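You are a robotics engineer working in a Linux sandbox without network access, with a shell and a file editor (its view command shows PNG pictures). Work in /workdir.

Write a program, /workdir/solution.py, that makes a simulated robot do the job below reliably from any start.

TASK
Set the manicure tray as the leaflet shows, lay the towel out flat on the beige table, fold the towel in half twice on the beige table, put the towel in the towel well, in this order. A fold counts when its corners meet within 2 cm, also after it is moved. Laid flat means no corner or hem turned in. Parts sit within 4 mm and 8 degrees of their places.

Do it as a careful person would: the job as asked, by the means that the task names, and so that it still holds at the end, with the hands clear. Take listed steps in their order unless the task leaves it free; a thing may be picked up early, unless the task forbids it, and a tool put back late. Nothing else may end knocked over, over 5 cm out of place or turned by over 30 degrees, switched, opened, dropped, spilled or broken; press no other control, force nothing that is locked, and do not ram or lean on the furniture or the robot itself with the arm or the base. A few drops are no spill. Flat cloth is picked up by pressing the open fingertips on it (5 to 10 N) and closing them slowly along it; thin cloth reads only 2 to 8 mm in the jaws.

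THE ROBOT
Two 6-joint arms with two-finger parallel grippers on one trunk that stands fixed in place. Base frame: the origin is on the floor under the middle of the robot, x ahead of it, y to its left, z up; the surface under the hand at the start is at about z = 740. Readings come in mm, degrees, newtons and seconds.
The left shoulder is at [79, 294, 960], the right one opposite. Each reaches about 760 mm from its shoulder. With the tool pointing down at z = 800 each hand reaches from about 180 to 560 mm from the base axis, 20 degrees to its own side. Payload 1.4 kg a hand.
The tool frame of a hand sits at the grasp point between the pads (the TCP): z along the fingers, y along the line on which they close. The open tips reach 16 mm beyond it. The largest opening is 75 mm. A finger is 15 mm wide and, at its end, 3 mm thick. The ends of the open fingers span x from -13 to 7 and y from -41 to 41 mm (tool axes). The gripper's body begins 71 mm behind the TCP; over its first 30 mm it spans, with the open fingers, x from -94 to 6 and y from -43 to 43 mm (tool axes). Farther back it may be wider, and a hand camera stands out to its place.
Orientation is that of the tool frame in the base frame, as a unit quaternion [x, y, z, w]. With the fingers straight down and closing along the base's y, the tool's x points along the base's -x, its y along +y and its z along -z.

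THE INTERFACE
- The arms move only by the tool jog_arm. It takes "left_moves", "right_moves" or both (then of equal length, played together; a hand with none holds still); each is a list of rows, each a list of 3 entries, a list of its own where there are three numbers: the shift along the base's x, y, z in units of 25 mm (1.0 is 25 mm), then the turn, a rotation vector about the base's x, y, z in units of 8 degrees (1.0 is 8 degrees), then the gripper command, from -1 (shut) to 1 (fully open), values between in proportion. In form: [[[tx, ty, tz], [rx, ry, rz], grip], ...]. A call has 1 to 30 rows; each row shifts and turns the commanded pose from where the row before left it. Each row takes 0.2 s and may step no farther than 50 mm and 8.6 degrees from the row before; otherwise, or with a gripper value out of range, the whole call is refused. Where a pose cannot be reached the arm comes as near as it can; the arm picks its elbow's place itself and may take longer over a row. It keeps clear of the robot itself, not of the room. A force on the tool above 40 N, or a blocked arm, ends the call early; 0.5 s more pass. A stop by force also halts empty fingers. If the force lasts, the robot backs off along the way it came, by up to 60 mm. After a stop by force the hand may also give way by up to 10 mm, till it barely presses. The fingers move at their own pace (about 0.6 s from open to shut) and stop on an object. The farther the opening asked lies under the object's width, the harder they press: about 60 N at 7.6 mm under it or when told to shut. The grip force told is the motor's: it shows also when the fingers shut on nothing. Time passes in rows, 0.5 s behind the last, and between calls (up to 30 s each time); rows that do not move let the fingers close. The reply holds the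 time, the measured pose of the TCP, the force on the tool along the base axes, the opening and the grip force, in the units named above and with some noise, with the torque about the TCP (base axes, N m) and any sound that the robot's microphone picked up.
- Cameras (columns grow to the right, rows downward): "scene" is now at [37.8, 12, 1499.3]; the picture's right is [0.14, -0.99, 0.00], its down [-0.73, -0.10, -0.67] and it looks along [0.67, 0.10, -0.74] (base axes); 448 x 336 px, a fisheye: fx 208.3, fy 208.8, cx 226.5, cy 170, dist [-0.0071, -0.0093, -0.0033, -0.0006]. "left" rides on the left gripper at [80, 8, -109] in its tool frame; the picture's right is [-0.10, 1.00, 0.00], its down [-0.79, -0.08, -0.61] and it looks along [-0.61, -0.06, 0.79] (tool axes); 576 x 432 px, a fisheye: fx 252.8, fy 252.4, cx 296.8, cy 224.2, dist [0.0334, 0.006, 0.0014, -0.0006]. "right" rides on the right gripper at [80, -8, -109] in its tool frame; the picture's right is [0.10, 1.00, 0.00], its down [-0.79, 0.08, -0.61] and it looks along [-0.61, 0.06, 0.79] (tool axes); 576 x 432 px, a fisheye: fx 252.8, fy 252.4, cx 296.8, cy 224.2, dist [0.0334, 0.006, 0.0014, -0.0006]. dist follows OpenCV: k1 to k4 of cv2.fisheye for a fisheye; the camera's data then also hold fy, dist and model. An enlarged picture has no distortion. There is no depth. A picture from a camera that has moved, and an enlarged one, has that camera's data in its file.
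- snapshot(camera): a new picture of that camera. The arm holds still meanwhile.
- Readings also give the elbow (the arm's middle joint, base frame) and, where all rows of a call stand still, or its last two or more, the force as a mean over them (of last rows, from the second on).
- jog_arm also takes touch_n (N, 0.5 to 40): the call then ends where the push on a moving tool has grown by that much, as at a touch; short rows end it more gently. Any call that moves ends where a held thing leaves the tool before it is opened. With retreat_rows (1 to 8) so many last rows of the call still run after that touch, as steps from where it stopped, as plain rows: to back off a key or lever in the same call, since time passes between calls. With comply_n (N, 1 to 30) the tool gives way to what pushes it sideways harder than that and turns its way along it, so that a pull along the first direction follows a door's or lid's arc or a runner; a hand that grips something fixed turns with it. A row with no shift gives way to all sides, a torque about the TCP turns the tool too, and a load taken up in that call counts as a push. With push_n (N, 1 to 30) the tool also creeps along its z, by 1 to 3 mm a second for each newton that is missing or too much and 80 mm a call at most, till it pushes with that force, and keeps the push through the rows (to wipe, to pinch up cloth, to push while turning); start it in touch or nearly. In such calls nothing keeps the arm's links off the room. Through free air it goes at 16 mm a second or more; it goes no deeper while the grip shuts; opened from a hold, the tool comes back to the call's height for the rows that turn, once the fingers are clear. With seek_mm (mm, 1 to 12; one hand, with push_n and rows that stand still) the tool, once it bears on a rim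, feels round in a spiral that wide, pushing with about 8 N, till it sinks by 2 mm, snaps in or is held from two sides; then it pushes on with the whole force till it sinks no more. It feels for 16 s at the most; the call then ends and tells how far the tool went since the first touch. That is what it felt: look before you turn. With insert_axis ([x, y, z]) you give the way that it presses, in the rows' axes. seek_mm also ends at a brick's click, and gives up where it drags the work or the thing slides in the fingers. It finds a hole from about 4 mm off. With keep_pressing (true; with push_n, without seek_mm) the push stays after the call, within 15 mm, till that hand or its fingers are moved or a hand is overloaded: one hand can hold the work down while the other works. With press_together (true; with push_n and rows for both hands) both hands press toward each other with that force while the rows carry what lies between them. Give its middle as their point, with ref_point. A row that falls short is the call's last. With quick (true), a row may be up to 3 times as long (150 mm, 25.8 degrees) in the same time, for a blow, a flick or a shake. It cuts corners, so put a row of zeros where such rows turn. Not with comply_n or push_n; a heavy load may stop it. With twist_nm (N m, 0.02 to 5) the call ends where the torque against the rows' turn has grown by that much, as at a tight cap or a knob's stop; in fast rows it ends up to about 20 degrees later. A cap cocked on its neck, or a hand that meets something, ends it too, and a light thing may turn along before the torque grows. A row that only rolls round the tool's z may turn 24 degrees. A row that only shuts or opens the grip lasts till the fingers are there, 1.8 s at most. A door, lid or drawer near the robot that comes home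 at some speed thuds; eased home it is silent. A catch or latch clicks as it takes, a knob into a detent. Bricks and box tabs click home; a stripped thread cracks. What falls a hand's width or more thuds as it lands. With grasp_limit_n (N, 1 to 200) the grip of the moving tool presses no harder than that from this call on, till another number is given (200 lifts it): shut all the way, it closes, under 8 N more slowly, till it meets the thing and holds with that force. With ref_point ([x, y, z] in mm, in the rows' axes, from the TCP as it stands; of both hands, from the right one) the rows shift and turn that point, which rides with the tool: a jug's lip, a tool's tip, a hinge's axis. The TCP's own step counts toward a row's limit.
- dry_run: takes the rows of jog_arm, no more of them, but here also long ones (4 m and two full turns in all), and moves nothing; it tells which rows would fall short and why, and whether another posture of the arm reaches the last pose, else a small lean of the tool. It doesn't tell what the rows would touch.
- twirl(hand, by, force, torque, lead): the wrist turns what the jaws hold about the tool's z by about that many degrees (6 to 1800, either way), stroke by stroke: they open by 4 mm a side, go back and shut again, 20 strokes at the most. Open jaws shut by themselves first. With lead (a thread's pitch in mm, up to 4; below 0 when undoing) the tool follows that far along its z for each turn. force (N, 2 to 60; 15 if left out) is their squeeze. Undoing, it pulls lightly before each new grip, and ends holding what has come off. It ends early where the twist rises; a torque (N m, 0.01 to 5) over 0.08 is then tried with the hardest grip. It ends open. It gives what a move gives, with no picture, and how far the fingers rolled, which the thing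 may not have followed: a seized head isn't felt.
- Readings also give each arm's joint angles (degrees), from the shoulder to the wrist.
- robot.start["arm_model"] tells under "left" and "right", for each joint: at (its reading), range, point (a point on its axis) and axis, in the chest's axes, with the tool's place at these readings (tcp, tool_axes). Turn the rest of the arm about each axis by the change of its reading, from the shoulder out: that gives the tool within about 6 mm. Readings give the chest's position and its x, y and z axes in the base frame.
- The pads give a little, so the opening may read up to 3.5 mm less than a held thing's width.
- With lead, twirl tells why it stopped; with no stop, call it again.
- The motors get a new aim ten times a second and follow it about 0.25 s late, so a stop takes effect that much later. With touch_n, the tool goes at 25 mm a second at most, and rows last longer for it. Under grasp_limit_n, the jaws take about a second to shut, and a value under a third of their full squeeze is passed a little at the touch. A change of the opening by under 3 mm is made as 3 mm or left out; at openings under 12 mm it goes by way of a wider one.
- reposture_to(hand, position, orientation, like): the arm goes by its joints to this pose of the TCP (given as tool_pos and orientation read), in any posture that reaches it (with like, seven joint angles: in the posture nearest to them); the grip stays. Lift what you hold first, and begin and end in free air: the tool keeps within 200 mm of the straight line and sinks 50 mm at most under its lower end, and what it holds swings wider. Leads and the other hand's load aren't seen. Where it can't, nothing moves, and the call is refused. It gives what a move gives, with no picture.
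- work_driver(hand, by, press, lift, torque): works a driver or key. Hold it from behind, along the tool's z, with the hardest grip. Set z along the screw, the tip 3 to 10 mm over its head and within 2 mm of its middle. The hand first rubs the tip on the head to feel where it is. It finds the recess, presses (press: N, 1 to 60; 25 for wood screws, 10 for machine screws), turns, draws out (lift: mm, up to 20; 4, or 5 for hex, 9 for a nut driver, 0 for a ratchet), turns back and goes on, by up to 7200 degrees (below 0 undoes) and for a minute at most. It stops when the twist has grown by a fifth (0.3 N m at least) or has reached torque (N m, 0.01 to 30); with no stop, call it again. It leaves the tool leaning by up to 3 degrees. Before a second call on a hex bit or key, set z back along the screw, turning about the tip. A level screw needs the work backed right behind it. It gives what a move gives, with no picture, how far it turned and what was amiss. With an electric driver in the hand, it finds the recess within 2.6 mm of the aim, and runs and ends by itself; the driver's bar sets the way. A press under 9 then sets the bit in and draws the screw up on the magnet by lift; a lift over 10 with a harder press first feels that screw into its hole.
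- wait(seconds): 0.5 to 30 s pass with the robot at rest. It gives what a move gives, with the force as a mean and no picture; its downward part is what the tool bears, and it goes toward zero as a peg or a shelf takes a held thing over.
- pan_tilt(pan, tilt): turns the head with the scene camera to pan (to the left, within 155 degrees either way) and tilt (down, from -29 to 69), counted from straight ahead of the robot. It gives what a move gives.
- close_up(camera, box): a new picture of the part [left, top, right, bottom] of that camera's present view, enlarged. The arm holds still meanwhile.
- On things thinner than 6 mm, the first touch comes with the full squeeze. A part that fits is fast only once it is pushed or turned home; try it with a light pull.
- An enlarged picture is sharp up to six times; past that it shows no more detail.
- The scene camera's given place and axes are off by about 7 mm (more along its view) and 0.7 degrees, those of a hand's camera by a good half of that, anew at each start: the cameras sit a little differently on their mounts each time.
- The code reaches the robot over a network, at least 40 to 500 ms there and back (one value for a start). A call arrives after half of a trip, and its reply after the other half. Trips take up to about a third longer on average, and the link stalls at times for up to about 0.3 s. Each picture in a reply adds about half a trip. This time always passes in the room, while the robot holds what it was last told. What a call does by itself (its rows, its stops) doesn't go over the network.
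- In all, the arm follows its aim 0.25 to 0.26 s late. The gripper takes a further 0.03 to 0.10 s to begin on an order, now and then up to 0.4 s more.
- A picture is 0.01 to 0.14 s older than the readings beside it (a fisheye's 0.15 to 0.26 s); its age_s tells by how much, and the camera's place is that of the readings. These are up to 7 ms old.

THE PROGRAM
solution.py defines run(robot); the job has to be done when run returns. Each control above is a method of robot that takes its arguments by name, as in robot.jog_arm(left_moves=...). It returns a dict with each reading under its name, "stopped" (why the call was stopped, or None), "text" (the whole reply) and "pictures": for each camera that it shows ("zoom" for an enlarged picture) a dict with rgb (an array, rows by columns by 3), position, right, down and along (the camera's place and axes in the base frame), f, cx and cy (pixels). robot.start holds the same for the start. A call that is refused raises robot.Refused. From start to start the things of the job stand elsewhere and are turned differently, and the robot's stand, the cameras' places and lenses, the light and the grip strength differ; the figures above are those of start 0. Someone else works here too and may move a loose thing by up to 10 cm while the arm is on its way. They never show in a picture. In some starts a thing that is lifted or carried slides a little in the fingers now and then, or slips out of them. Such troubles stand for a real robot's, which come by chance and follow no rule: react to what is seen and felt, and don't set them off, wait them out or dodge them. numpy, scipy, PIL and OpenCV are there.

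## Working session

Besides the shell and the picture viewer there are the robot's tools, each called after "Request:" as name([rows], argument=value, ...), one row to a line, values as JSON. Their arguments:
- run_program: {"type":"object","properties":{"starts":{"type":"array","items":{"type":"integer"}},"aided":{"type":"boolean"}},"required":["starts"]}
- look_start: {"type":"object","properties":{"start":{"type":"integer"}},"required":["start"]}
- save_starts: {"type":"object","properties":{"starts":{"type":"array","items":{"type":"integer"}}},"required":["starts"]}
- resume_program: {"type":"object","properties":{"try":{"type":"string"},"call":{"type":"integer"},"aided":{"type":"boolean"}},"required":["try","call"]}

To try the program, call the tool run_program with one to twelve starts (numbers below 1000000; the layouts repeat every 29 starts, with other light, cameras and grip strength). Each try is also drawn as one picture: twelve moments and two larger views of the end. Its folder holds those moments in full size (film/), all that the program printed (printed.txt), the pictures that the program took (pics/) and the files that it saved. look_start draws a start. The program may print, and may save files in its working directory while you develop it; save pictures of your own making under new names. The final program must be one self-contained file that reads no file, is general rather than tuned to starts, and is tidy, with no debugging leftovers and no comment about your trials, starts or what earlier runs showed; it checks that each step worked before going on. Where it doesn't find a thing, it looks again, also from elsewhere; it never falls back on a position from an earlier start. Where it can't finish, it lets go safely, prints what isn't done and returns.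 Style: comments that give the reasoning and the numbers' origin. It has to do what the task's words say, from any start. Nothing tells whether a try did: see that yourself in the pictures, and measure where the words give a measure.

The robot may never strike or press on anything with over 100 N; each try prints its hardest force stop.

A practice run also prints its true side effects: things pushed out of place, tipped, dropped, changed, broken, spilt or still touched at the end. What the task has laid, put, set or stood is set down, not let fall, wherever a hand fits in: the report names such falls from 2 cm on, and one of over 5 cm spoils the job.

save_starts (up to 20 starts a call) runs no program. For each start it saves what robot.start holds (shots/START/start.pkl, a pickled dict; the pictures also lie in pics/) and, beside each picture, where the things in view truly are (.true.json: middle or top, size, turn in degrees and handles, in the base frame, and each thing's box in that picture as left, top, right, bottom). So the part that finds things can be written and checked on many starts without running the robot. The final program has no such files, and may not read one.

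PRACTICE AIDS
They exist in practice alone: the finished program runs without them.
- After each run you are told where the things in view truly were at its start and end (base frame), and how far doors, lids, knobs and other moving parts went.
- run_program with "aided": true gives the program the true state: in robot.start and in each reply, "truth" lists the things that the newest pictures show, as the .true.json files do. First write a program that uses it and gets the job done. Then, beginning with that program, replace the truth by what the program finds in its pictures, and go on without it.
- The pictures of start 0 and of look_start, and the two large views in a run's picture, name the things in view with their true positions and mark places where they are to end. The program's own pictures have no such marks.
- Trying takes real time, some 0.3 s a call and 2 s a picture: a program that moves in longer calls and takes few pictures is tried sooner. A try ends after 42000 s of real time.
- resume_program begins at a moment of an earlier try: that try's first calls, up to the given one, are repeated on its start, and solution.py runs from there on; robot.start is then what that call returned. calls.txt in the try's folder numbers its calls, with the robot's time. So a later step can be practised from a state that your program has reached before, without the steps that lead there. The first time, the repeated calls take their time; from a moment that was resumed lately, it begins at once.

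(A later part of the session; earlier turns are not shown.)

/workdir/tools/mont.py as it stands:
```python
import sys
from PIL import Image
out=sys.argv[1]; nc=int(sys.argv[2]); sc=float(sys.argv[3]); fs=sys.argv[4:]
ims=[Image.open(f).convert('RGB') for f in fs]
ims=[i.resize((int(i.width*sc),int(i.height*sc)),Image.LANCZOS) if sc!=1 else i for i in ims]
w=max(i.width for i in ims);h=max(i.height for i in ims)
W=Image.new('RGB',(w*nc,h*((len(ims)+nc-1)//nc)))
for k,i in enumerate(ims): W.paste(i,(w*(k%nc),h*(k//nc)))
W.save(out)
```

View /workdir/runs/069_start150/film.png

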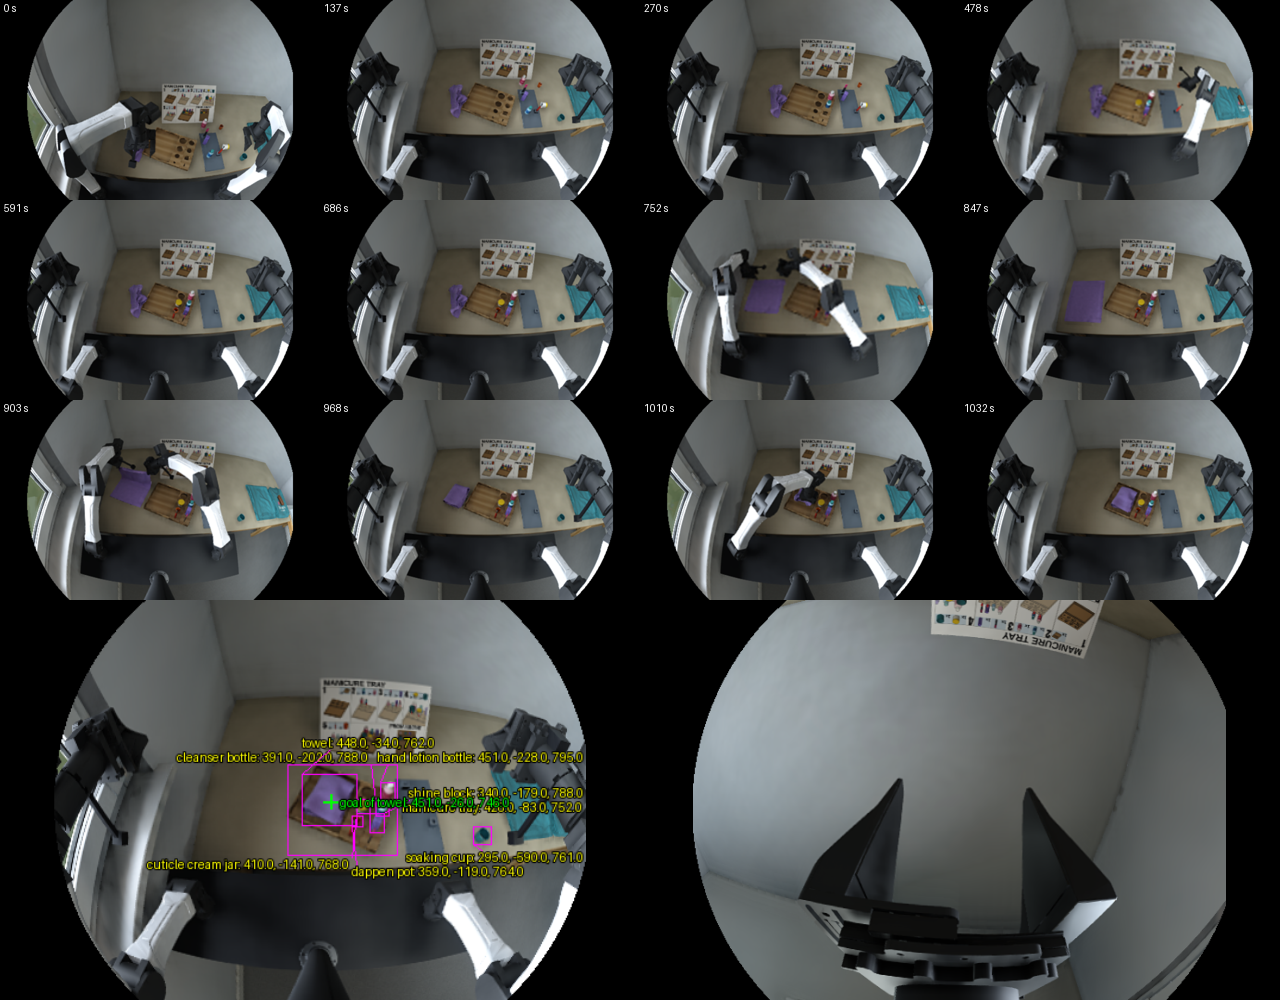

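```bash
cd /workdir && cat src/i_find.py; sed -n 1,60p src/h_part.py
```

```text
BOARD = Shape([(0, 150, "slate"), (8, 150, "slate")], depth=70 / 150)
HOLDERS = {"file holder": (113, 40), "pusher holder": (-35, -40)}       # on the board, from its middle
LEAFLET = Shape([(0, 210, "white"), (297, 210, "white")], depth=0.004)
SEEN = 0.3                                      # true fits have a quality of 0.4 to 0.8, false ones up to 0.25


def shifts(xs, ys):
    return np.transpose(combinations(xs, ys, [0.0]))


def finger_mask(view, pose, opening, holding):
    """Where the gripper hides things from its own camera. What it holds is hidden by the fingers' fronts alone."""
    mask = np.zeros(view.rgb.shape[:2], np.float32)
    x, y, z, _, side = HAND_SHAPE.T
    points = np.c_[x - 1, y + side * (opening + 2), z - 1]
    rail = np.transpose(combinations([-90, 7], np.arange(-60, 61, 20), [-100, -69]))
    for piece in [points[(side == s) & ((x > 5) | (not holding))] for s in (-0.5, 0.5)] + [rail]:
        cv2.fillConvexPoly(mask, cv2.convexHull(view.project(piece @ pose[1].T + pose[0]).round().astype(np.int32)), 1.0)
    return mask if holding else cv2.dilate(mask, np.ones((9, 9)))


class Finder:
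    """Finds the parts and what stands round them, and keeps the room's picture of them."""

    def __init__(self, rig):
        self.rig, self.room = rig, rig.room
        self.parts, self.board = {}, None

    def note(self, name, part):
        """Enters a part as standing or lying there; None while it is in a hand."""
        self.parts[name] = part
        self.room.solids.pop(name, None)
        if part:
            self.room.solids[name] = part.solid()

    def head_sight(self, points):
        return Sight(self.rig.close_view(points), self.rig.table_colour(), self.room, 2.5)

    def head_sights(self, low, high):
        """Enlarged pictures of a part of the table, in tiles of at most 300 mm."""
        xs, ys = (np.linspace(a, b, math.ceil((b - a) / 300) + 1) for a, b in zip(low, high))
        return [self.head_sight(np.transpose(combinations(xs[i:i + 2], ys[j:j + 2], [TABLE_Z, TABLE_Z + 70])))
                for i in range(len(xs) - 1) for j in range(len(ys) - 1)]

    def hand_sight(self, arm, doubt=0.01):
        view = arm.look()
        fingers = finger_mask(view, arm.pose(), arm.opening, len(arm.load) > 0)
        bare = shifts(np.arange(self.rig.front + 10, 900, 6), np.arange(-700, self.rig.side, 6)) + TABLE_Z * UP
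        px = view.project(bare[self.room.floor(bare, 15.0) == TABLE_Z])
        px = px[view.inside(px) & (np.linalg.norm(px - view.c, axis=1) < 290) & (sample(fingers, px) == 0)]
        px = np.unique(px.astype(int) // 6, axis=0) * 6
        return Sight(view, commonest(view.rgb[px[:, 1], px[:, 0]]), self.room, doubt, (view, fingers), 1.5 * (len(arm.load) > 0))

    def hide_behind_others(self, sight, thing):
        """Adds the parts that stand between the hand's camera and this thing to what is hidden in its sight."""
        view, mask = sight.fingers
        way = (thing.middle - view.p)[:2]
        for part in filter(None, self.parts.values()):
            if 0 < (part.middle - view.p)[:2] @ way < way @ way - 15 * np.linalg.norm(way):
                cv2.fillConvexPoly(mask, cv2.convexHull(view.project(part.edges(view.p)[0]).round().astype(np.int32)), 1.0)

    def closer(self, arm, sight, thing):
        return Sight(arm.look_closely(sight.view, thing.corners()), sight.table, self.room, sight.doubt, sight.fingers, sight.shade)

    @staticmethod
    def best_of(guesses, sights, grid, mm, prior, count, reaches=(10, 6, 4, 3, 2, 1.5)):
        """Slides each guess over a grid, and fits the few that come out best."""
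        scores = [guess.scan(sights, grid, mm) for guess in guesses]
        best = np.argsort([-score.max() for score in scores])[:count]
        return max((Thing(guesses[k].shape, guesses[k].p + grid[scores[k].argmax()], guesses[k].R).fitted(sights, prior, reaches)
                    for k in best), key=lambda thing: thing.quality)

    def find_board(self):
        """Finds the board with its two holders, anywhere before the right arm, and the first time the leaflet behind it."""
        sight = self.head_sight(np.transpose(combinations([self.rig.front, 720], [-560, -80], [TABLE_Z])))
        guesses = [Thing(BOARD, [self.rig.front + 200, -300, TABLE_Z], rz(turn)) for turn in range(-40, 41, 4)]
        board = self.best_of(guesses, [sight], shifts(np.arange(-120, 151, 10), np.arange(-200, 181, 10)), 6.0,
                             spread(np.eye(3), (30, 30, 0.1), (0.1, 0.1, 6)), 3)
        if board.quality < 0.15:
            if self.board:
                return
            raise Trouble("the board is not in view")
        self.board, self.room.solids["board"] = board, Solid(board.middle, board.R, np.r_[BOARD.half, 4])
        for name, xy in HOLDERS.items():
            self.room.solids[name] = Solid(board.p + board.R @ at(xy, 14), board.R, [15, 15, 14])
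        if "leaflet" not in self.room.solids:
            self.find_leaflet()

    def find_leaflet(self):
        """Finds the leaflet, which stands behind the board and leans back by 27 degrees."""
        guesses = [Thing(LEAFLET, self.board.p + [245, 115, 0], rz(turn) @ ry(27) @ rz(90)) for turn in range(-28, 29, 4)]
        sight, prior = self.head_sight(np.vstack([guess.corners() for guess in guesses])), spread(np.eye(3), (30, 30, 1), (2, 2, 6))
        leaflet = self.best_of(guesses, [sight], shifts(np.arange(-30, 41, 5), np.arange(-70, 71, 5)), 6.0, prior, 3, (10, 6, 4))
        # Its printed frame looks much like its edges, so fits are begun on either side.
        leaflet = max((Thing(LEAFLET, leaflet.p + shift, leaflet.R).fitted([sight], prior, (8, 6, 4, 4))
                       for shift in shifts(np.arange(-20, 41, 10), (-10, 0, 10))), key=lambda thing: thing.quality)
        self.room.solids["leaflet"] = leaflet.solid()

    def rested(self, part, sights):
        """Fits a part again; one that is nearly upright or level is just so, as it rests on something flat."""
        shape, R, middle = part.shape, part.R, part.middle
        tilt = next((angle for angle in (0, 90) if abs(part.tilt - angle) < 7), None)
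        if tilt is None:
            return part.fitted(sights, spread(np.eye(3), (6, 6, 3), 5))
        R = rot(unit(np.cross(UP, R[:, 2])) * math.radians(tilt - part.tilt)) @ R
        if tilt == 0:
            # In a holder or a hole the foot is 18 mm under the rim.
            floor = self.room.floor(part.p, 0.0)
            middle[2] = floor - HOLE_DEPTH * (floor > part.p[2] + 9) + shape.height / 2
        else:
            R = R @ rz(wrap(direction(R[2]), 90))
            middle[2] = self.room.floor(middle, 0.0) + shape.half[1]
        return Thing(shape, middle - R[:, 2] * shape.height / 2, R).fitted(sights, spread(np.eye(3), (6, 6, 1.5), (1 + tilt / 60,) * 2 + (10,)))

    @staticmethod
    def footed(part, sights):
        """Fits a part whose foot is held by its hole, while it may lean a little; the file far more across its flat."""
        prior, to_foot = spread(np.eye(3), (1.2, 1.2, 1.5), 3), np.eye(6)
        to_foot[:3, 3:] = np.cross(np.eye(3), part.p - part.middle).T
        leans = [part.R @ rx(lean) for lean in ((-6, -3, 0, 3, 6) if part.shape.half[1] < 3 else (0,))]
        return max((Thing(part.shape, part.at(HOLE_DEPTH / 2) - R[:, 2] * HOLE_DEPTH / 2, R).fitted(sights, to_foot.T @ prior @ to_foot, (4, 3, 2, 1.5))
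                    for R in leans), key=lambda thing: thing.quality)

    def search(self, name, sights, low, high):
        """Looks for a part, standing or lying, wherever the sights agree on a patch of its key paint."""
        shape, found = SHAPES[name], []
        spins = [0] if shape.depth is None else range(0, 90 if shape.depth == 1 else 180, 15)
        grid = np.dstack(np.meshgrid(np.arange(low[0], high[0], 4.0), np.arange(low[1], high[1], 4.0), [0.0]))
        floor = self.room.floor(grid, 0.0)
        floor[floor > TABLE_Z + TRAY_TOP] -= HOLE_DEPTH
        for turns, foot in (([rz(spin) for spin in spins], 0), ([rz(yaw) @ ry(90) @ rz(90) for yaw in range(0, 360, 15)], shape.half[1])):
            points = grid + (floor + foot + shape.key[1] * turns[0][2, 2])[..., None] * UP
            shown = np.array([sight.shows(points) for sight in sights])
            votes = (shown * [sight.match(PAINTS[shape.key[0]], points) for sight in sights]).sum(0) / (shown.sum(0) + 0.5)
            # A large patch of the paint is the towel or the clothes.
            votes = cv2.GaussianBlur(votes, (0, 0), 1.2) - 1.2 * cv2.blur(votes, (23, 23))
            peaks = (votes == ndimage.maximum_filter(votes, 9)) & (votes > max(0.05, 0.4 * votes.max()))
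            for point in points[peaks][np.argsort(-votes[peaks])[:3]]:
                near = [sight for sight in sights if sight.shows(point)]
                guesses = [Thing(shape, point - R[:, 2] * shape.key[1], R) for R in turns]
                best = self.best_of(guesses, near, shifts(*[np.arange(-16, 17, 4)] * 2), 2.5, spread(np.eye(3), (10, 10, 4), 15), 3)
                best = self.rested(best, near)
                # Both ends of a cup look much alike, and the scan doesn't tell them apart.
                flipped = self.rested(Thing(shape, best.at(shape.height), best.R @ rx(180)), near)
                found.append(flipped if flipped.quality > (1.0 if best.tilt > 45 else 1.2) * best.quality else best)
                if found[-1].quality > 0.55:
                    return found[-1]
        return max(found, key=lambda part: part.quality, default=None)

    def look_down_on(self, arm, target):
        """A sight of the target from 330 mm, in the half of the picture that the fingers leave free."""
        turn, pitch = combinations(range(-60, 61, 20), range(-10, 41, 10))
        R = tool_R(arm.heading(target) + turn, pitch)
        joints = arm.inverse(at(target, TABLE_Z + 20) - R @ (330 * unit([-0.31, 0, 0.95]) + arm.mount[0]), R)
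        cost = 0.2 * np.abs(turn) + np.abs(pitch) + 999 * (arm.margin(joints) < 6) + 999 * (self.room.gaps(arm, joints, 75.0) < 30)
        if cost.min() > 999:
            raise NoWay("no place to look from")
        self.room.travel(arm, joints[cost.argmin()], 75.0, 45.0)
        arm.jaws(75)
        return self.hand_sight(arm, 2.0)

    def survey(self, names):
        """Makes sure where these parts are. Those that are not where they were are looked for, from the head
        and from a hand: first round the board, then all over the table. Returns those that are not found."""
        rig, middle = self.rig, self.board.middle[:2]
        for wide, low, high, targets in (
                (False, (rig.front - 10, middle[1] - 380), middle + (350, 130), middle + [(-80, -120), (140, -60), (120, -230)]),
                (True, (rig.front - 10, -760), (790, rig.side), [(330, -540), (520, -330), (310, -200), rig.tray[:2]])):
            rig.rest_both()
            rig.overview()
            known = [name for name in names if self.parts.get(name)]
            sights = self.head_sights(low, high)
            names = [name for name in names if name not in known or self.parts[name].fitted(
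                sights + [self.head_sight(self.parts[name].corners())] * (not any(s.shows(self.parts[name].middle) for s in sights)),
                spread(np.eye(3), 1.0, 1.0), (4, 2)).quality < SEEN]
            if not names:
                break
            # Till they are found, they may be anywhere, and as tall as the tallest.
            self.room.solids["unknown"] = upright_box(at(low, TABLE_Z), at(high, TABLE_Z + 125))
            for target in targets:
                with contextlib.suppress(Trouble):
                    sights.append(self.look_down_on(rig.arms["right"], target))
            del self.room.solids["unknown"]
            for name in names:
                part = self.search(name, sights, low, high)
                self.note(name, part if part and part.quality > SEEN else None)
            names = [name for name in names if not self.parts[name]]
            if not names:
                break
        return names


# Paints, read off close-ups against white in the table's light: log(red / green),
# log(blue / green), and the least and the greatest log brightness.
PAINTS = {
    "magenta": (1.1, 0.55, -1.2, 0.4), "pink": (0.25, 0.11, -0.7, 1.0), "white": (0.0, 0.0, -0.5, 1.2),
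    "blue": (-0.9, 0.6, -1.6, 0.1), "sky": (-0.32, 0.11, -0.7, 0.9), "teal": (-0.85, 0.03, -2.0, 0.3),
    "purple": (0.2, 0.55, -1.2, 0.5), "black": (0.0, 0.1, -3.0, -1.2), "yellow": (0.13, -0.95, -0.5, 0.8),
    "red": (1.27, -0.22, -1.2, 0.2), "orange": (0.85, -1.0, -1.9, 0.2), "slate": (-0.12, 0.17, -1.1, 0.1),
    "teal lip": (-0.7, 0.03, -1.8, 0.6), "orange lip": (0.8, -0.9, -1.6, 0.6)}
TABLE_TINT = np.array([0.05, 0.0, -0.15])


def likeness(colours, paints, shade=0.0):
    """How well log colours match paints, from 0 to 1. Gloss and blur change the depth of a hue, but not its kind.

    In the shade of a hand a paint may be so much darker, and what is nearly black shows no hue."""
    chroma, hue, light = colours[..., ::2] - colours[..., 1:2], paints[..., :2], colours.mean(-1)
    size = np.linalg.norm(hue, axis=-1)
    depth = np.clip((chroma * hue).sum(-1) / (size ** 2 + 1e-6), 0.65, 1.45)
    off = np.sum((chroma - depth[..., None] * hue) ** 2, -1) / (0.055 + 0.12 * size) ** 2
    beyond = np.maximum(np.maximum(paints[..., 2] - shade - light, light - paints[..., 3]), 0) / 0.2
    return np.exp(-0.5 * (off * (np.clip(light + 2.1, 0, 1) if shade else 1) + beyond ** 2))


class Shape:
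    """A thing's form in its own axes: the origin under its foot, z up along it.

    Bands are (height, half width, paint below) from the foot up; over a cup's lip they go down again. The
    section is round, or with depth a rectangle that is so many times as deep as wide. grips are heights
    at which the pads may hold it. A glossy side mirrors the table for so many mm from its outline."""

    def __init__(self, bands, key=None, grips=(), depth=None, gloss=0.5):
        z, r = np.array([band[:2] for band in bands], float).T
        self.height, self.key, self.grips, self.depth, self.gloss = z.max(), key, grips, depth, gloss
        self.half = r.max() * np.array([1.0, depth or 1.0])
        hollow = z[-1] < self.height
        self.profile = (z[:-2], r[:-2]) if hollow else (z, r)
        turn = np.radians(np.arange(0, 360, 9))
        section = np.c_[np.cos(turn), np.sin(turn)] if depth is None else np.array([[1, -1], [1, 1], [-1, 1], [-1, -1]]) * [1, depth]
        rings = np.array([np.c_[b * section, np.full(len(section), a)] for a, b in zip(np.r_[0, z, z[-1] - 300 * hollow], np.r_[0, r, 0])])
        onward = np.roll(rings, -1, 1)
        normals = np.cross(onward[1:] - rings[:-1], rings[1:] - onward[:-1])
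        normals /= np.linalg.norm(normals, axis=-1, keepdims=True)
        names = [band[2] for band in bands] + [bands[0 if hollow else -1][2]]
        samples = []
        for k in range(1, len(rings) - 1):
            for i in range(len(section)):
                # An edge runs round the ring, and another one up from it; the face on its left comes first.
                edges = [(rings[k, i], onward[k, i], (k, i), (k - 1, i)), (rings[k, i], rings[k + 1, i], (k, i - 1), (k, i))]
                for a, b, left, right in edges[:2 - (k == len(rings) - 2)]:
                    length = np.linalg.norm(b - a)
                    count = int(length / (3.5 + self.half[0] / 20)) + 1
                    # The edges of a lip have the same hue on both sides.
                    apart = not (hollow and k >= len(z) - 2)
                    samples += [np.r_[a + (b - a) * (j + 0.5) / count, (b - a) / length, normals[left], normals[right],
                                      PAINTS[names[left[0]]], apart, PAINTS[names[right[0]]], apart, length / count] for j in range(count)]
        self.points, self.along, *self.normals, left, right, self.weights = np.split(np.array(samples), [3, 6, 9, 12, 17, 22], 1)
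        self.paints = left, right
```

```bash
cd /workdir && ls tools; cat tools/dev.py; cat exp30.py; ls runs/069_start150/pics | sed -n 1,140p | tr '\n' ' '
```

```text
after.py
build.py
chain.py
ck.py
common.py
comp.py
comp2.py
dev.py
devcloth.py
dumps.py
f1.py
first.py
gaps.py
holds.py
kin0.py
lost.py
ls.py
mock.py
mont.py
pick.py
plan_test.py
replay.py
rows.py
t1.py
t10.py
t11.py
t12.py
t13.py
t14.py
t2.py
t3.py
t4.py
t5.py
t6.py
t7.py
t8.py
t9.py


# ---- development only
import pickle, base64, sys
np.set_printoptions(precision=1, suppress=True, linewidth=170)
class Counted:
    def __init__(s, robot, n=0):
        s._r = robot; s.n = n; s.start = robot.start; s.Refused = robot.Refused; s.truth = {}; s.t=0
        s._note(robot.start)
    def _note(s, r):
        for t in (r.get('truth') or []): s.truth[t['name']] = t
        s.t = r.get('time_s', s.t)
    def __getattr__(s, name):
        if name.startswith('_'): raise AttributeError(name)
        def f(**kw):
            s.n += 1
            r = getattr(s._r, name)(**kw); s._note(r); s.last = r
            return r
        return f
class _P(pickle.Pickler):
    def persistent_id(s, o): return 'robot' if isinstance(o, Counted) else None
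    def reducer_override(s, o):
        if type(o).__module__ not in ('builtins', 'numpy') and not isinstance(o, type) and type(o).__name__ in globals() and hasattr(o, '__dict__'):
            return (str, ('',)) if False else NotImplemented
        return NotImplemented
def flat(o, memo):
    if isinstance(o, Counted): return ('@robot',)
    if id(o) in memo: return ('@ref', id(o))
    if type(o).__name__ in globals() and hasattr(o, '__dict__'):
        memo[id(o)] = o
        return ('@obj', type(o).__name__, id(o), {k: flat(v, memo) for k, v in o.__dict__.items() if not callable(v)})
    if isinstance(o, dict): return ('@dict', [(flat(k, memo), flat(v, memo)) for k, v in o.items()])
    if isinstance(o, list): return [flat(v, memo) for v in o]
    if isinstance(o, tuple): return ('@tup', [flat(v, memo) for v in o])
    return o
def unflat(o, robot, memo):
    if isinstance(o, tuple):
        if o[0] == '@robot': return robot
        if o[0] == '@ref': return memo[o[1]]
        if o[0] == '@dict': return dict([(unflat(k, robot, memo), unflat(v, robot, memo)) for k, v in o[1]])
        if o[0] == '@tup': return tuple(unflat(v, robot, memo) for v in o[1])
        x = object.__new__(globals()[o[1]]); memo[o[2]] = x
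        for k, v in o[3].items(): x.__dict__[k] = unflat(v, robot, memo)
        return x
    if isinstance(o, dict): return {k: unflat(v, robot, memo) for k, v in o.items()}
    if isinstance(o, list): return [unflat(v, robot, memo) for v in o]
    return o
def checkpoint(robot, name, obj):
    pickle.dump((robot.n, flat(obj, {})), open('ck_%s.pkl' % name, 'wb'))
def restore(robot):
    import zlib
    n, o = pickle.loads(zlib.decompress(base64.b64decode(STATE)))
    robot.n = n
    o = unflat(o, robot, {}); rig = getattr(o, 'rig', o); a, b = rig.arms.values(); a.other, b.other = b, a
    for x in (a, b):
        if not hasattr(x, 'reply'): x.read(robot.wait(seconds=0.5))
    return o
_log = open('log.txt', 'w')
_print = print
def print(*a, **k):
    _print(*a, **k, file=_log); _log.flush()
def run(robot):
    # the real run(), with logging
    robot=Counted(robot); G=globals(); box={}
    cal=Rig.calibrate; si=Setting.__init__; fi=Folding.__init__; ft=Folding.choose_site
    def calibrate(rig): cal(rig); tell_stops(rig); print('calibrated t %d'%robot.t)
    def s_init(S,rig): si(S,rig); record(robot,S,False); box['S']=S
    def f_init(F,S):
        report(robot,S); fi(F,S); T=F.towel; spy(robot,T,False); watch(robot,T); capped(T,CAP); judge(F); box['T']=T
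    def site(F):
        r=ft(F); T=F.towel; print('site',T.site.origin,'%.0f'%direction(T.site.ahead),'fold',r[0],r[1].origin,'%.0f'%direction(r[1].ahead),F.rig.front,F.rig.side); return r
    Rig.calibrate=calibrate; Setting.__init__=s_init; Folding.__init__=f_init; Folding.choose_site=site
    try: main(robot)
    except SystemError: print('CAP')
    except Exception:
        import traceback; print('EXC',traceback.format_exc()[-900:])
    if 'S' in box: report(robot,box['S'])
CAP=26
000_left.json 000_left.png 000_right.json 000_right.png 000_scene.json 000_scene.png 010_scene.json 010_scene.png 011_zoom.json 011_zoom.png 016_left.json 016_left.png 020_left.json 020_left.png 025_left.json 025_left.png 030_left.json 030_left.png 034_left.json 034_left.png 039_left.json 039_left.png 044_left.json 044_left.png 049_left.json 049_left.png 054_left.json 054_left.png 058_left.json 058_left.png 063_left.json 063_left.png 068_left.json 068_left.png 077_right.json 077_right.png 081_right.json 081_right.png 086_right.json 086_right.png 091_right.json 091_right.png 095_right.json 095_right.png 100_right.json 100_right.png 105_right.json 105_right.png 111_right.json 111_right.png 116_right.json 116_right.png 120_right.json 120_right.png 125_right.json 125_right.png 129_right.json 129_right.png 134_scene.json 134_scene.png 135_zoom.json 135_zoom.png 136_scene.json 136_scene.png 137_zoom.json 137_zoom.png 138_scene.json 138_scene.png 139_zoom.json 139_zoom.png 140_zoom.json 140_zoom.png 141_zoom.json 141_zoom.png 142_scene.json 142_scene.png 143_zoom.json 143_zoom.png 144_zoom.json 144_zoom.png 145_zoom.json 145_zoom.png 146_zoom.json 146_zoom.png 150_right.json 150_right.png 155_right.json 155_right.png 159_right.json 159_right.png 164_right.json 164_right.png 165_zoom.json 165_zoom.png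 179_right.json 179_right.png 180_zoom.json 180_zoom.png 184_right.json 184_right.png 185_zoom.json 185_zoom.png 199_right.json 199_right.png 200_zoom.json 200_zoom.png 203_right.json 203_right.png 204_zoom.json 204_zoom.png 209_scene.json 209_scene.png 210_zoom.json 210_zoom.png 211_zoom.json 211_zoom.png 212_scene.json 212_scene.png 213_zoom.json 213_zoom.png 214_zoom.json 214_zoom.png 215_zoom.json 215_zoom.png 216_zoom.json 216_zoom.png 217_zoom.json 217_zoom.png 218_zoom.json 218_zoom.png 219_zoom.json 219_zoom.png 220_zoom.json 220_zoom.png 221_zoom.json 221_zoom.png 222_zoom.json 222_zoom.png 223_zoom.json 223_zoom.png 
```

```bash
cd /workdir && P=runs/069_start150/pics; python tools/mont.py v/m.png 3 0.8 $P/143_zoom.png $P/144_zoom.png $P/145_zoom.png $P/150_right.png $P/155_right.png $P/159_right.png; sed -n 1,200p tools/devcloth.py | grep -n "def record" -A42; sed -n 60,218p src/h_part.py | grep -n "cup" 
```

```text
122:def record(robot,S,keep=True):
123-    F=S.finder; rig=S.rig; n=[0]; cur={}
124-    def dump(tag,**d):
125-        n[0]+=1
126-        if keep: pickle.dump(dict(d,solids={k:v.__dict__ for k,v in rig.room.solids.items()},tray=rig.tray,front=rig.front,side=rig.side,truth=dict(robot.truth)),open('r%03d_%s.pkl'%(n[0],tag),'wb'))
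127-    def wrap_(o,name,f):
128-        g=getattr(o,name); setattr(o,name,lambda *a,**k: f(g,*a,**k))
129-    def vs(name,p):
130-        t=robot.truth[NAMES[name]]; return '%s tilt %.0f/%d q %.2f'%((p.middle-mine(rig,robot,t['centre'])).round().astype(int).tolist(),p.tilt,t['tilt'],p.quality) if p else None
131-    def search(g,name,sights,low,high):
132-        p=g(name,sights,low,high)
133-        if cur.get('sights') is not sights: cur['sights']=sights; dump('survey',sights=[pack(s) for s in sights],low=low,high=high)
134-        t=robot.truth[NAMES[name]]
135-        if n[0]>1 or not p or p.quality<.4 or abs(p.tilt-t['tilt'])>5 or np.linalg.norm(p.middle-mine(rig,robot,t['centre']))>9: print(' found',name,vs(name,p))
136-        return p
137-    wrap_(F,'search',search)
138-    def closer(g,*a): cur['close']=g(*a); return cur['close']
139-    wrap_(F,'closer',closer)
140-    def look_again(g,arm,name,s):
141-        before=F.parts[name]; p=None
142-        try: p=g(arm,name,s); return p
143-        finally:
144-            dump('pick_'+name,sight=pack(cur['close']),guess=pose_of(before),found=pose_of(p),tool=arm.pose())
145-            print('  look',p and '%s tilt %.0f q %.2f'%(p.middle-before.middle,p.tilt,p.quality))
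146-    wrap_(S,'look_again',look_again)
147-    def pick(g,name,m):
148-        cur['name']=name; z=m.part.R.T@m.pose[1]
149-        print(name,'t %d call %d'%(robot.t,robot.n),m.arm.hand,'cost %.0f lean %.0f width %.0f/%.0f'%(m.cost,math.degrees(math.atan2(-z[2,0],-z[2,2])),m.width,m.opening),'STOP%d'%m.goal.tilt if np.linalg.norm(m.goal.p-S.hole(name).p)>1 else ''); return g(name,m)
150-    wrap_(S,'pick',pick)
151-    for a in rig.arms.values():
152-        def jaws(g,o,*x,**k):
153-            w=g(o,*x,**k)
154-            if o==0 and 'name' in cur and k.get('grasp_limit_n',0)<30: print('  grip',w)
155-            return w
156-        wrap_(a,'jaws',jaws)
157-    def see_held(g,arm):
158-        before=S.held; s=g(arm); h=S.held; dump('held_'+cur['name'],sight=pack(cur['close']),guess=pose_of(before),found=pose_of(h),tool=arm.pose(),opening=arm.opening,filled=S.filled()); turn=np.degrees(rotvec(h.R@before.R.T))
159-        if h is before or np.linalg.norm(h.p-before.p)>2.5 or np.linalg.norm(turn)>3: print('  held op %.1f'%arm.opening,'foot',h.p-before.p,'turn',turn,'SAME' if h is before else '')
160-        return s
161-    wrap_(S,'see_held',see_held)
162-    def see_tray(g,sight,name):
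163-        fit=fit_tray(sight.view,rig.tray,S.filled()+[name],near=True); R,p=sight.view.R@fit.R,sight.view.p+sight.view.R@fit.t; d=S.hole(name,(R,p)).p-S.hole(name).p
164-        if fit.count<100 or fit.share<.55 or np.linalg.norm(d)>3: print('  tray n %d share %.2f'%(fit.count,fit.share),d)
34:    "cup": Shape([(0, 21.6, "teal"), (0.4, 22.6, "teal"), (41, 24.4, "teal"), (42, 22.9, "teal lip"), (40.9, 21.5, "teal lip")],
```

View /workdir/v/m.png

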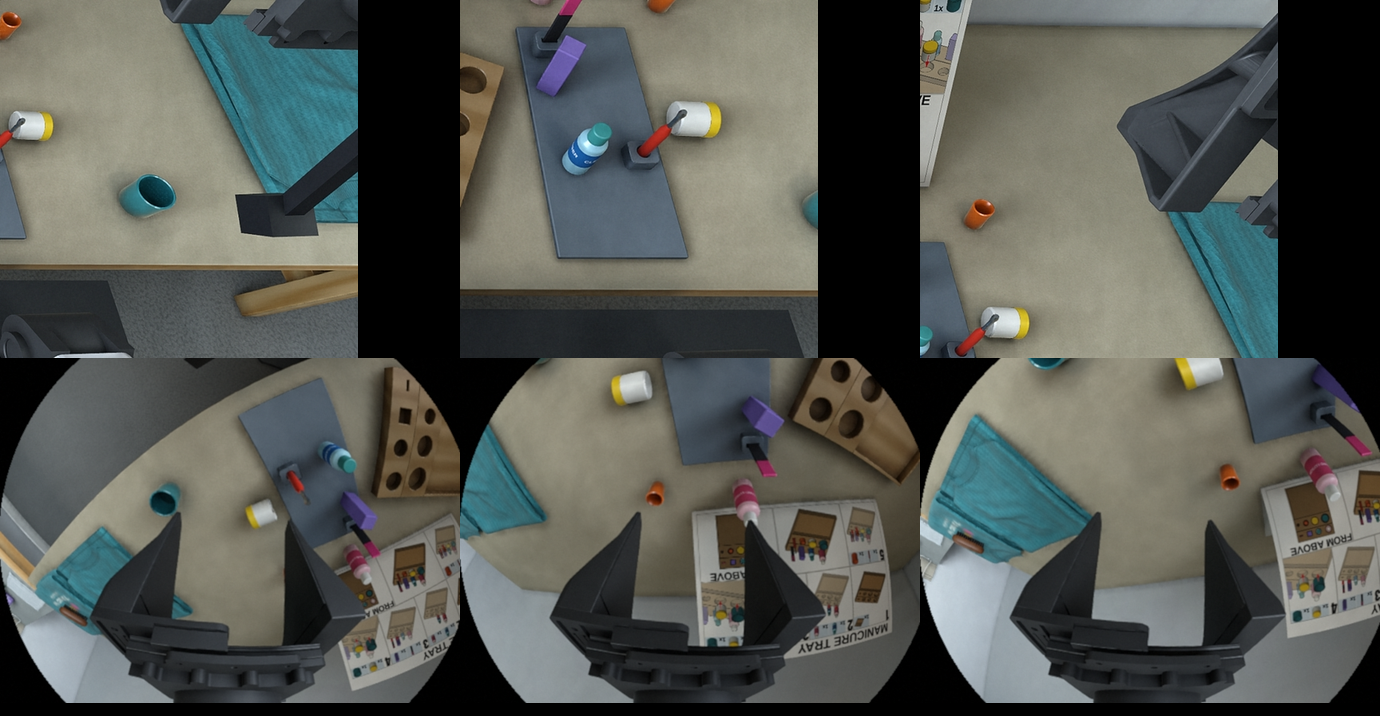

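```bash
cd /workdir && cat src/b_cam.py; grep -n "def look" -A14 src/e_arm.py; grep -n "def overview" -A48 src/g_rig.py; sed -n 60,218p src/h_part.py | sed -n 45,160p; cat runs/069_start150/pics/150_right.json; grep -n "^ *150\|^ *149" runs/069_start150/calls.txt | cut -c1-300
```

```text
class View:
    """One picture with its camera: maps between pixels and the base frame."""

    def __init__(self, pic):
        self.rgb = np.asarray(pic["rgb"])
        self.p = np.array(pic["position"], float)
        u, _, vt = np.linalg.svd(np.column_stack([pic["right"], pic["down"], pic["along"]]))
        self.R = u @ vt
        self.f = np.array([pic["f"], pic.get("fy", pic["f"])], float)
        self.c = np.array([pic["cx"], pic["cy"]], float)
        self.dist = np.array(pic["dist"], float) if pic.get("model") == "fisheye" else None

    def _bend(self, theta):
        t2, k = theta * theta, self.dist
        return theta * (1 + t2 * (k[0] + t2 * (k[1] + t2 * (k[2] + t2 * k[3]))))

    def pixels(self, X):
        """Pixels of points given in the camera's own axes."""
        if self.dist is None:
            return X[..., :2] / np.maximum(X[..., 2:], 1e-3) * self.f + self.c
        r = np.hypot(X[..., 0], X[..., 1]) + 1e-9
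        theta = np.minimum(np.arctan2(r, X[..., 2]), 1.6)
        return X[..., :2] * (self._bend(theta) / r)[..., None] * self.f + self.c

    def project(self, P):
        return self.pixels((np.asarray(P, float) - self.p) @ self.R)

    def own_rays(self, px):
        m = (np.asarray(px, float) - self.c) / self.f
        r = np.linalg.norm(m, axis=-1, keepdims=True) + 1e-9
        theta = np.arctan(r) if self.dist is None else r.copy()
        if self.dist is not None:
            for _ in range(8):
                theta = np.minimum(theta + r - self._bend(theta), 1.6)
        return np.concatenate([m / r * np.sin(theta), np.cos(theta)], -1)

    def rays(self, px):
        return self.own_rays(px) @ self.R.T

    def on_plane(self, px, z):
        d = self.rays(px)
        return self.p + d * ((z - self.p[2]) / np.minimum(d[..., 2], -1e-3))[..., None]

    def inside(self, px, border=2):
        h, w = self.rgb.shape[:2]
        return ((px[..., 0] >= border) & (px[..., 0] <= w - 1 - border)
                & (px[..., 1] >= border) & (px[..., 1] <= h - 1 - border))
270:    def look(self):
271-        """A picture from the hand's camera, with the camera's corrected place."""
272-        return self._placed(self.robot.snapshot(camera=self.hand)["pictures"][self.hand])
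273-
274:    def look_closely(self, view, points, border=12):
275-        """An enlarged picture of the part of a view that holds these points."""
276-        box = box_around(view, points, border, 96)
277-        return self._placed(self.robot.close_up(camera=self.hand, box=box)["pictures"]["zoom"])
278-
279-
280-def box_around(view, points, border, least):
281-    """A square box inside the picture; least is the side at which enlarging stays sharp."""
282-    px = view.project(points)
283-    low, high = px.min(0), px.max(0)
284-    size = np.array(view.rgb.shape[1::-1], float)
285-    half = min(max((high - low).max() / 2 + border, least / 2), size.min() / 2 - 1)
286-    middle = np.clip((low + high) / 2, half, size - half - 1)
287-    return [int(round(v)) for v in np.r_[middle - half, middle + half]]
73:    def overview(self):
74-        self.wide = self._head_view(self.robot.snapshot(camera="scene")["pictures"]["scene"])
75-        return self.wide
76-
77-    def close_view(self, points, border=4):
78-        box = box_around(self.wide, points, border, 74)
79-        return self._head_view(self.robot.close_up(camera="scene", box=box)["pictures"]["zoom"])
80-
81-    def look_round(self, find):
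82-        """What find() gives; if it fails, it is tried again with the head turned other ways."""
83-        try:
84-            return find()
85-        except Trouble:
86-            for pan, tilt in ((25, 50), (-25, 50)):
87-                self.robot.pan_tilt(pan=pan, tilt=tilt)
88-                try:
89-                    self.overview()
90-                    return find()
91-                except Trouble:
92-                    continue
93-                finally:
94-                    self.robot.pan_tilt(**HEAD_POSE)
95-                    self.overview()
96-            return find()
97-
98-    def table_colour(self):
99-        plan = Plan(self.wide, (270, -600), (600, 400), TABLE_Z, 6.0)
100-        colour = commonest(plan.rgb[plan.seen], self.table)
101-        self.table = colour if self.table is None else self.table
102-        return colour
103-
104-    def tray_corners(self, place=None):
105-        R, p = tray_pose(self.tray if place is None else place)
106-        return np.array([[a * TRAY_HALF[0], b * TRAY_HALF[1], TRAY_TOP]
107-                         for a, b in ((-1, -1), (1, -1), (1, 1), (-1, 1))]) @ R.T + p
108-
109-    def find_tray(self, filled=()):
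110-        """Finds the tray anywhere on the table from the head; returns its fit."""
111-        self.overview()
112-        plan = Plan(self.wide, (150, -500), (800, 450), TABLE_Z + TRAY_TOP, 4.0)
113-        c = log_colour(plan.rgb) - self.table_colour()
114-        # Wood is 0.33 warmer than the table; everything else here is cooler or far redder.
115-        wood = (np.abs(warmth(c) - 0.42) < 0.25) & (np.abs(c[..., 0] - c[..., 1] - 0.15) < 0.2)
116-        wood = wood.astype(np.float32)
117-        grid = np.dstack(np.meshgrid(np.arange(-55, 56), np.arange(-55, 56))) * plan.mm
118-        best = -1e9
119-        for turn in range(0, 180, 3):
120-            beyond = (np.abs(grid @ rz(turn)[:2, :2]) - TRAY_HALF).max(2)
121-            score = cv2.filter2D(wood, -1, (beyond < 0) - 1.0 * ((beyond > 4) & (beyond < 24)))
    fingers, (a view, a mask in it), tells where the gripper is in the way."""

    def __init__(self, view, table, room, doubt, fingers=None, shade=0.0):
        self.view, self.table, self.room, self.doubt, self.fingers, self.shade = view, table, room, doubt, fingers, shade
        self.image = cv2.GaussianBlur(log_colour(view.rgb), (0, 0), 0.7) - (table - TABLE_TINT).astype(np.float32)
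        self.maps = {}

    def shows(self, points):
        """Which points are in the picture, and neither down in a hole nor behind the gripper."""
        shown = self.view.inside(self.view.project(points), 3) & (points[..., 2] > self.room.floor(points, 0.0) - 9)
        return shown & (sample(self.fingers[1], self.fingers[0].project(points)) < 0.1) if self.fingers else shown

    def match(self, paint, points):
        """How much each of these points looks like the paint."""
        if paint not in self.maps:
            self.maps[paint] = cv2.GaussianBlur(likeness(self.image, np.float32(paint), self.shade), (0, 0), 1.0)
        return sample(self.maps[paint], self.view.project(points))

    def measure(self, thing, shift, reach):
        """Looks across each edge of the thing, reach mm either way, for a sharp step with its paint inside.

        Gives the edges, their ways out, by how many mm the step lies farther out, how clear it is, and weights."""
        points, along, out, paints, weights = thing.edges(self.view.p - shift)
        shown = self.shows(points + shift)
        if shown.sum() < 6:
            return np.zeros((0, 3)), np.zeros((0, 3)), np.zeros(0), np.zeros(0), np.zeros(0)
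        points, along, out, paints, weights = (column[shown] for column in (points, along, out, paints, weights))
        pixel = np.linalg.norm(points.mean(0) - self.view.p) / self.view.f[0]
        step = max(0.7 * pixel, reach / 14, 0.2)
        deep, count = 4 + int(thing.shape.gloss / step), int(reach / step) + 1
        s = step * np.arange(-count - deep, count + 5)
        across = (points + shift)[:, None] + s[:, None] * out[:, None]
        colours = np.mean([sample(self.image, self.view.project(across + mm * along[:, None])) for mm in (-1, 0, 1)], 0)
        like, light = likeness(colours, paints[:, None, :4], self.shade), np.exp(colours)
        k = deep + np.arange(2 * count + 1)
        # A shadow or a gleam fades over many pixels; an edge is what changes faster than that.
        fine, slow = (np.linalg.norm(light[:, k + n] - light[:, k - n], axis=2) / n for n in (1, 4))
        sharp = np.maximum(fine - slow, 0) / (light.mean((1, 2))[:, None] + 0.1)
        inside = np.max([like[:, k - n] for n in range(2, deep + 1)], 0)
        outside = likeness(colours[:, k + 3], paints[:, None, :4]) * paints[:, 4:]
        clear = (0.15 + 0.85 * inside) * (1 - 0.8 * outside)
        off, _ = best_peaks(s[k], np.sqrt(sharp) * ndimage.uniform_filter1d(clear, 3) * np.exp(-0.5 * (s[k] / reach) ** 2))
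        clear = (clear * sharp / (sharp + 0.05))[np.arange(len(off)), np.round(off / step).astype(int) + count]
        return points, out, off, clear * self.shows(points + shift + off[:, None] * out), weights / (1 + pixel ** 2)


def spread(axes, mm, degrees):
    """Information matrix of a pose that may be off by so much along and about these axes."""
    axes = np.kron(np.eye(2), axes)
    return axes @ np.diag(np.r_[np.ones(3) * mm, np.ones(3) * np.radians(degrees)] ** -2) @ axes.T


class Thing:
    """A shape at a place. Its support is the length of its edges that pictures bear out, and its quality their share."""

    def __init__(self, shape, p, R, quality=0.0, support=0.0):
        self.shape, self.p, self.R, self.quality, self.support = shape, np.array(p, float), R, quality, support

    @property
    def middle(self):
        return self.at(self.shape.height / 2)

    @property
    def tilt(self):
        return math.degrees(math.acos(np.clip(self.R[2, 2], -1, 1)))

    def at(self, height):
        return self.p + height * self.R[:, 2]

    def corners(self):
        a, b = self.shape.half
        return np.transpose(combinations([-a, a], [-b, b], [0, self.shape.height])) @ self.R.T + self.p

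    def solid(self):
        # Thin things are thickened, or they could slip between the points that stand for a finger.
        return Solid(self.middle, self.R, np.r_[np.maximum(self.shape.half, 6), self.shape.height / 2], self.shape.depth is None)

    def edges(self, eye):
        points, along, out, paints, weights = self.shape.edges((eye - self.p) @ self.R)
        return points @ self.R.T + self.p, along @ self.R.T, out @ self.R.T, paints, weights

    def scan(self, sights, shifts, mm):
        """For each shift of the thing, how well its paints lie mm inside its edges and not mm outside."""
        score, total = np.zeros(len(shifts)), np.full(len(shifts), 1e-6)
        for sight in sights:
            points, _, out, paints, weights = (column[::3] for column in self.edges(sight.view.p - shifts.mean(0)))
            for paint in set(map(tuple, paints)):
                same = (paints == paint).all(1)
                moved = points[same] + shifts[:, None]
                weight = sight.shows(moved) * weights[same]
                score += (weight * (sight.match(paint, moved - mm * out[same]) - sight.match(paint, moved + mm * out[same]))).sum(1)
                total += weight.sum(1)
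        return score / np.maximum(total, 0.4 * total.max())

    def fitted(self, sights, prior, reaches=(8, 5, 3, 2, 1.5)):
        """The thing moved on to its edges in these sights; each camera may shift across its view meanwhile."""
        thing, count = Thing(self.shape, self.p, self.R), len(sights)
        info, moved = np.diag(np.r_[np.zeros(6), np.repeat([sight.doubt ** -2 for sight in sights], 2)]), np.zeros(6 + 2 * count)
        info[:6, :6] = prior
        for reach in reaches:
            rows = []
            for k, sight in enumerate(sights):
                across = sight.view.R[:, :2]
                points, out, *found = sight.measure(thing, across @ moved[6 + 2 * k:8 + 2 * k], reach)
                rows.append((np.c_[out, np.cross(points - thing.middle, out), np.kron(np.eye(count)[k], out @ across)], *found))
            J, off, clear, weights = map(np.concatenate, zip(*rows))
            if len(J) < 6:
                return Thing(self.shape, self.p, self.R)
            # Neighbouring edges err together: 15 mm of edge count as one measure, good to 0.4 mm.
            d, _, left = robust_step(J, off, clear * weights / 15 / 0.4 ** 2, info, moved, max(0.7, reach / 2))
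            moved += d
            R = rot(d[3:6]) @ thing.R
            support = (clear * weights * np.exp(-left ** 2)).sum()
            thing = Thing(self.shape, thing.middle + d[:3] - R[:, 2] * self.shape.height / 2, R, support / weights.sum(), support)
        return thing
{"position": [219.8, -418.6, 1069.6], "right": [0.4544, 0.8898, -0.0426], "down": [0.7109, -0.3334, 0.6192], "along": [0.5367, -0.3116, -0.7841], "f": 252.8, "cx": 296.8, "cy": 224.2, "fy": 252.4, "dist": [0.0334, 0.006, 0.0014, -0.0006], "model": "fisheye", "age_s": 0.163}149:149 173.5 s jog_arm
150:150 174.5 s jog_arm
```

```bash
cd /workdir && sed -n 225,272p src/e_arm.py; grep -n "_head_view" -A10 src/g_rig.py | head -30; sed -n 1,200p tools/plan_test.py | head -80; sed -n 145,165p runs/069_start150/calls.txt
```

```text
            joints += [last + (q - last) * (k - 0.08 * math.sin(2 * math.pi * k)) for k in np.arange(1, n + 1) / n]
            last = q
        return joints

    def swing(self, corners, opening=None, step=35.0):
        self.play(self.curve(corners, step), opening)

    def settle(self, p, R, mm=0.8, tries=5):
        """Brings the tool at rest to a true pose in free air, joint by joint."""
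        want = self.solve([(p, R)])[0]
        for _ in range(tries):
            far, deg = pose_gap(self.pose(), (p, R))
            if far < mm and deg < 0.6 * mm:
                break
            miss = want - self.joints()
            # A joint that is already pulled the right way needs only the missing
            # angle; one that has to turn back must cross its dead band first.
            pull = (self.lag - self.sag) / self.trail
            there = np.abs(miss) < np.array([0.05, 0.05, 0.06, 0.12, 0.15, 0.25])
            self.lead = np.where(there, 0.7 * pull, np.where(pull * np.sign(miss) > 0.5, pull, 0.7 * np.sign(miss)))
            drive({self: ([self.q + np.where(there, 0.0, miss) + self.sag + self.lead * self.trail] * 2, [self.grip] * 2)})
        return pose_gap(self.pose(), (p, R))[0]

    def pressing(self, force):
        """How far each joint's command must run ahead to push with this force at the fingertips."""
        q = self.joints()
        p, R = self.forward(q + np.vstack([np.zeros(6), 0.01 * np.eye(6)]))
        tips = p + R[..., 2] * TIP
        torque = (tips[1:] - tips[0]) @ np.asarray(force, float) / math.radians(0.01) / 1000
        return np.degrees(torque / STIFFNESS)

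    def jaws(self, opening, rows=2, **options):
        """Sets the opening in mm while the arm holds still."""
        self.grip = grip_for(opening)
        still = [[[0, 0, 0], [0, 0, 0], self.grip]] * rows
        self.read(self.robot.jog_arm(**{self.hand + "_moves": still}, **options))
        return self.opening

    def _placed(self, pic):
        view = View(pic)
        p, R = self.pose()
        mount_p, mount_R = self.camera_in_tool()
        view.p, view.R = p + R @ mount_p, R @ mount_R
        return view

    def look(self):
        """A picture from the hand's camera, with the camera's corrected place."""
        return self._placed(self.robot.snapshot(camera=self.hand)["pictures"][self.hand])
68:    def _head_view(self, pic):
69-        view = View(pic)
70-        view.p, view.R = view.p + view.R @ self.head_fix[0], view.R @ self.head_fix[1]
71-        return view
72-
73-    def overview(self):
74:        self.wide = self._head_view(self.robot.snapshot(camera="scene")["pictures"]["scene"])
75-        return self.wide
76-
77-    def close_view(self, points, border=4):
78-        box = box_around(self.wide, points, border, 74)
79:        return self._head_view(self.robot.close_up(camera="scene", box=box)["pictures"]["zoom"])
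80-
81-    def look_round(self, find):
82-        """What find() gives; if it fails, it is tried again with the head turned other ways."""
83-        try:
84-            return find()
85-        except Trouble:
86-            for pan, tilt in ((25, 50), (-25, 50)):
87-                self.robot.pan_tilt(pan=pan, tilt=tilt)
88-                try:
89-                    self.overview()
# planning only, on an ideal robot, for every layout: heap hem -> turn_over -> lay_toward
import time,io,contextlib
src=open('/workdir/tools/mock.py').read(); exec(src[:src.index('os.makedirs')]); exec(open('/workdir/tools/devcloth.py').read())
class M2(Mock):
    def dry_run(s,**k): return dict(text='ok')
def fake(n):
    m=M2(n); m.truth=truth(n); rig=Rig(m); t=m.truth; tb=t['beige table']; rig.front=tb['top'][0]-412; rig.side=tb['top'][1]+915
    for a in rig.arms.values(): a.set_fix(np.zeros(29))
    rig.room.solids["wall"] = upright_box([-600, rig.side + 12, 0], [1500, rig.side + 500, 2500]); rig.room.solids["sill"] = upright_box([-600, rig.side - 38, 985], [rig.front + 200, rig.side + 500, 1035])
    tr=t['manicure tray']; rig.set_tray(np.r_[tr['centre'][:2],tr['yaw']])
    true_solids(rig,m)
    for k in [k for k in rig.room.solids if ' ' in k and not k.startswith('set') and k!='manicure board']: del rig.room.solids[k]
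    for h,a in rig.arms.items(): m.pose[h]=a.command=forward(h,rig.rest_joints(h)); a.read(m.rep())
    rig.overview(); return m,rig
def poly(P):
    P=np.array(P,float); pts=np.vstack([a+(b-a)*np.arange(0,1,1/np.linalg.norm(b-a))[:,None] for a,b in zip(P,np.roll(P,-1,0))]); return Outline(pts)
if __name__=='__main__':
  o0,c0=pickle.load(open('/workdir/runs/026_start19/t01.pkl','rb'))[2:]
  for n in map(int,sys.argv[1:]):
    m,rig=fake(n); T=Towel(rig); c=np.array(m.truth['towel']['own_corners'])[:,:2]
    R=rz(direction(c[0]-c[2])-direction(c0[0,:2]-c0[2,:2]))[:2,:2]; o=Outline((o0-c0[2,:2])@R.T+c[2]); t0=time.process_time(); msg=[]
    hems=hems_of(o); h=hems[0]; S=T.site
    for name,f in (('heap',lambda: T.turn_over(h) if T.room_for_right(h) else (msg.append('SHIFT'),T.shift(o,h))),('toward',lambda:T.lay_toward(hems_of(poly([S.at(0,0),S.at(332,0),S.at(332,260),S.at(0,260)]))[0] if 0 else min(hems_of(poly([S.at(0,0),S.at(332,0),S.at(332,260),S.at(0,260)]))[:2],key=lambda h:h.holds[0][0][0])))):
        try: f(); rig.rest_both()
        except Trouble as e:
            msg.append((name,str(e),[a.pose()[0].round().tolist() for a in rig.arms.values()])); m,rig=fake(n); T=Towel(rig)
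    print(n,S.origin,'%.0f'%direction(S.ahead),'reach %.0f'%S.reach(738),'hem cost %.0f span %.0f'%(h.cost,h.span),[round(x.cost) for x in hems[1:3]],'cpu %.0f t %.0f'%(time.process_time()-t0,m.t),msg,flush=True)
145 167.6 s jog_arm
146 168.7 s jog_arm
147 169.7 s jog_arm
148 172.2 s jog_arm
149 173.5 s jog_arm
150 174.5 s jog_arm
151 175.6 s jog_arm
152 178.8 s jog_arm
153 181.4 s jog_arm
154 181.5 s snapshot
155 182.7 s close_up
156 183.0 s dry_run
157 186.2 s jog_arm
158 187.9 s jog_arm
159 188.0 s snapshot
160 188.9 s close_up
161 190.3 s jog_arm
162 191.3 s jog_arm
163 192.4 s jog_arm
164 193.5 s jog_arm
165 194.8 s jog_arm
```

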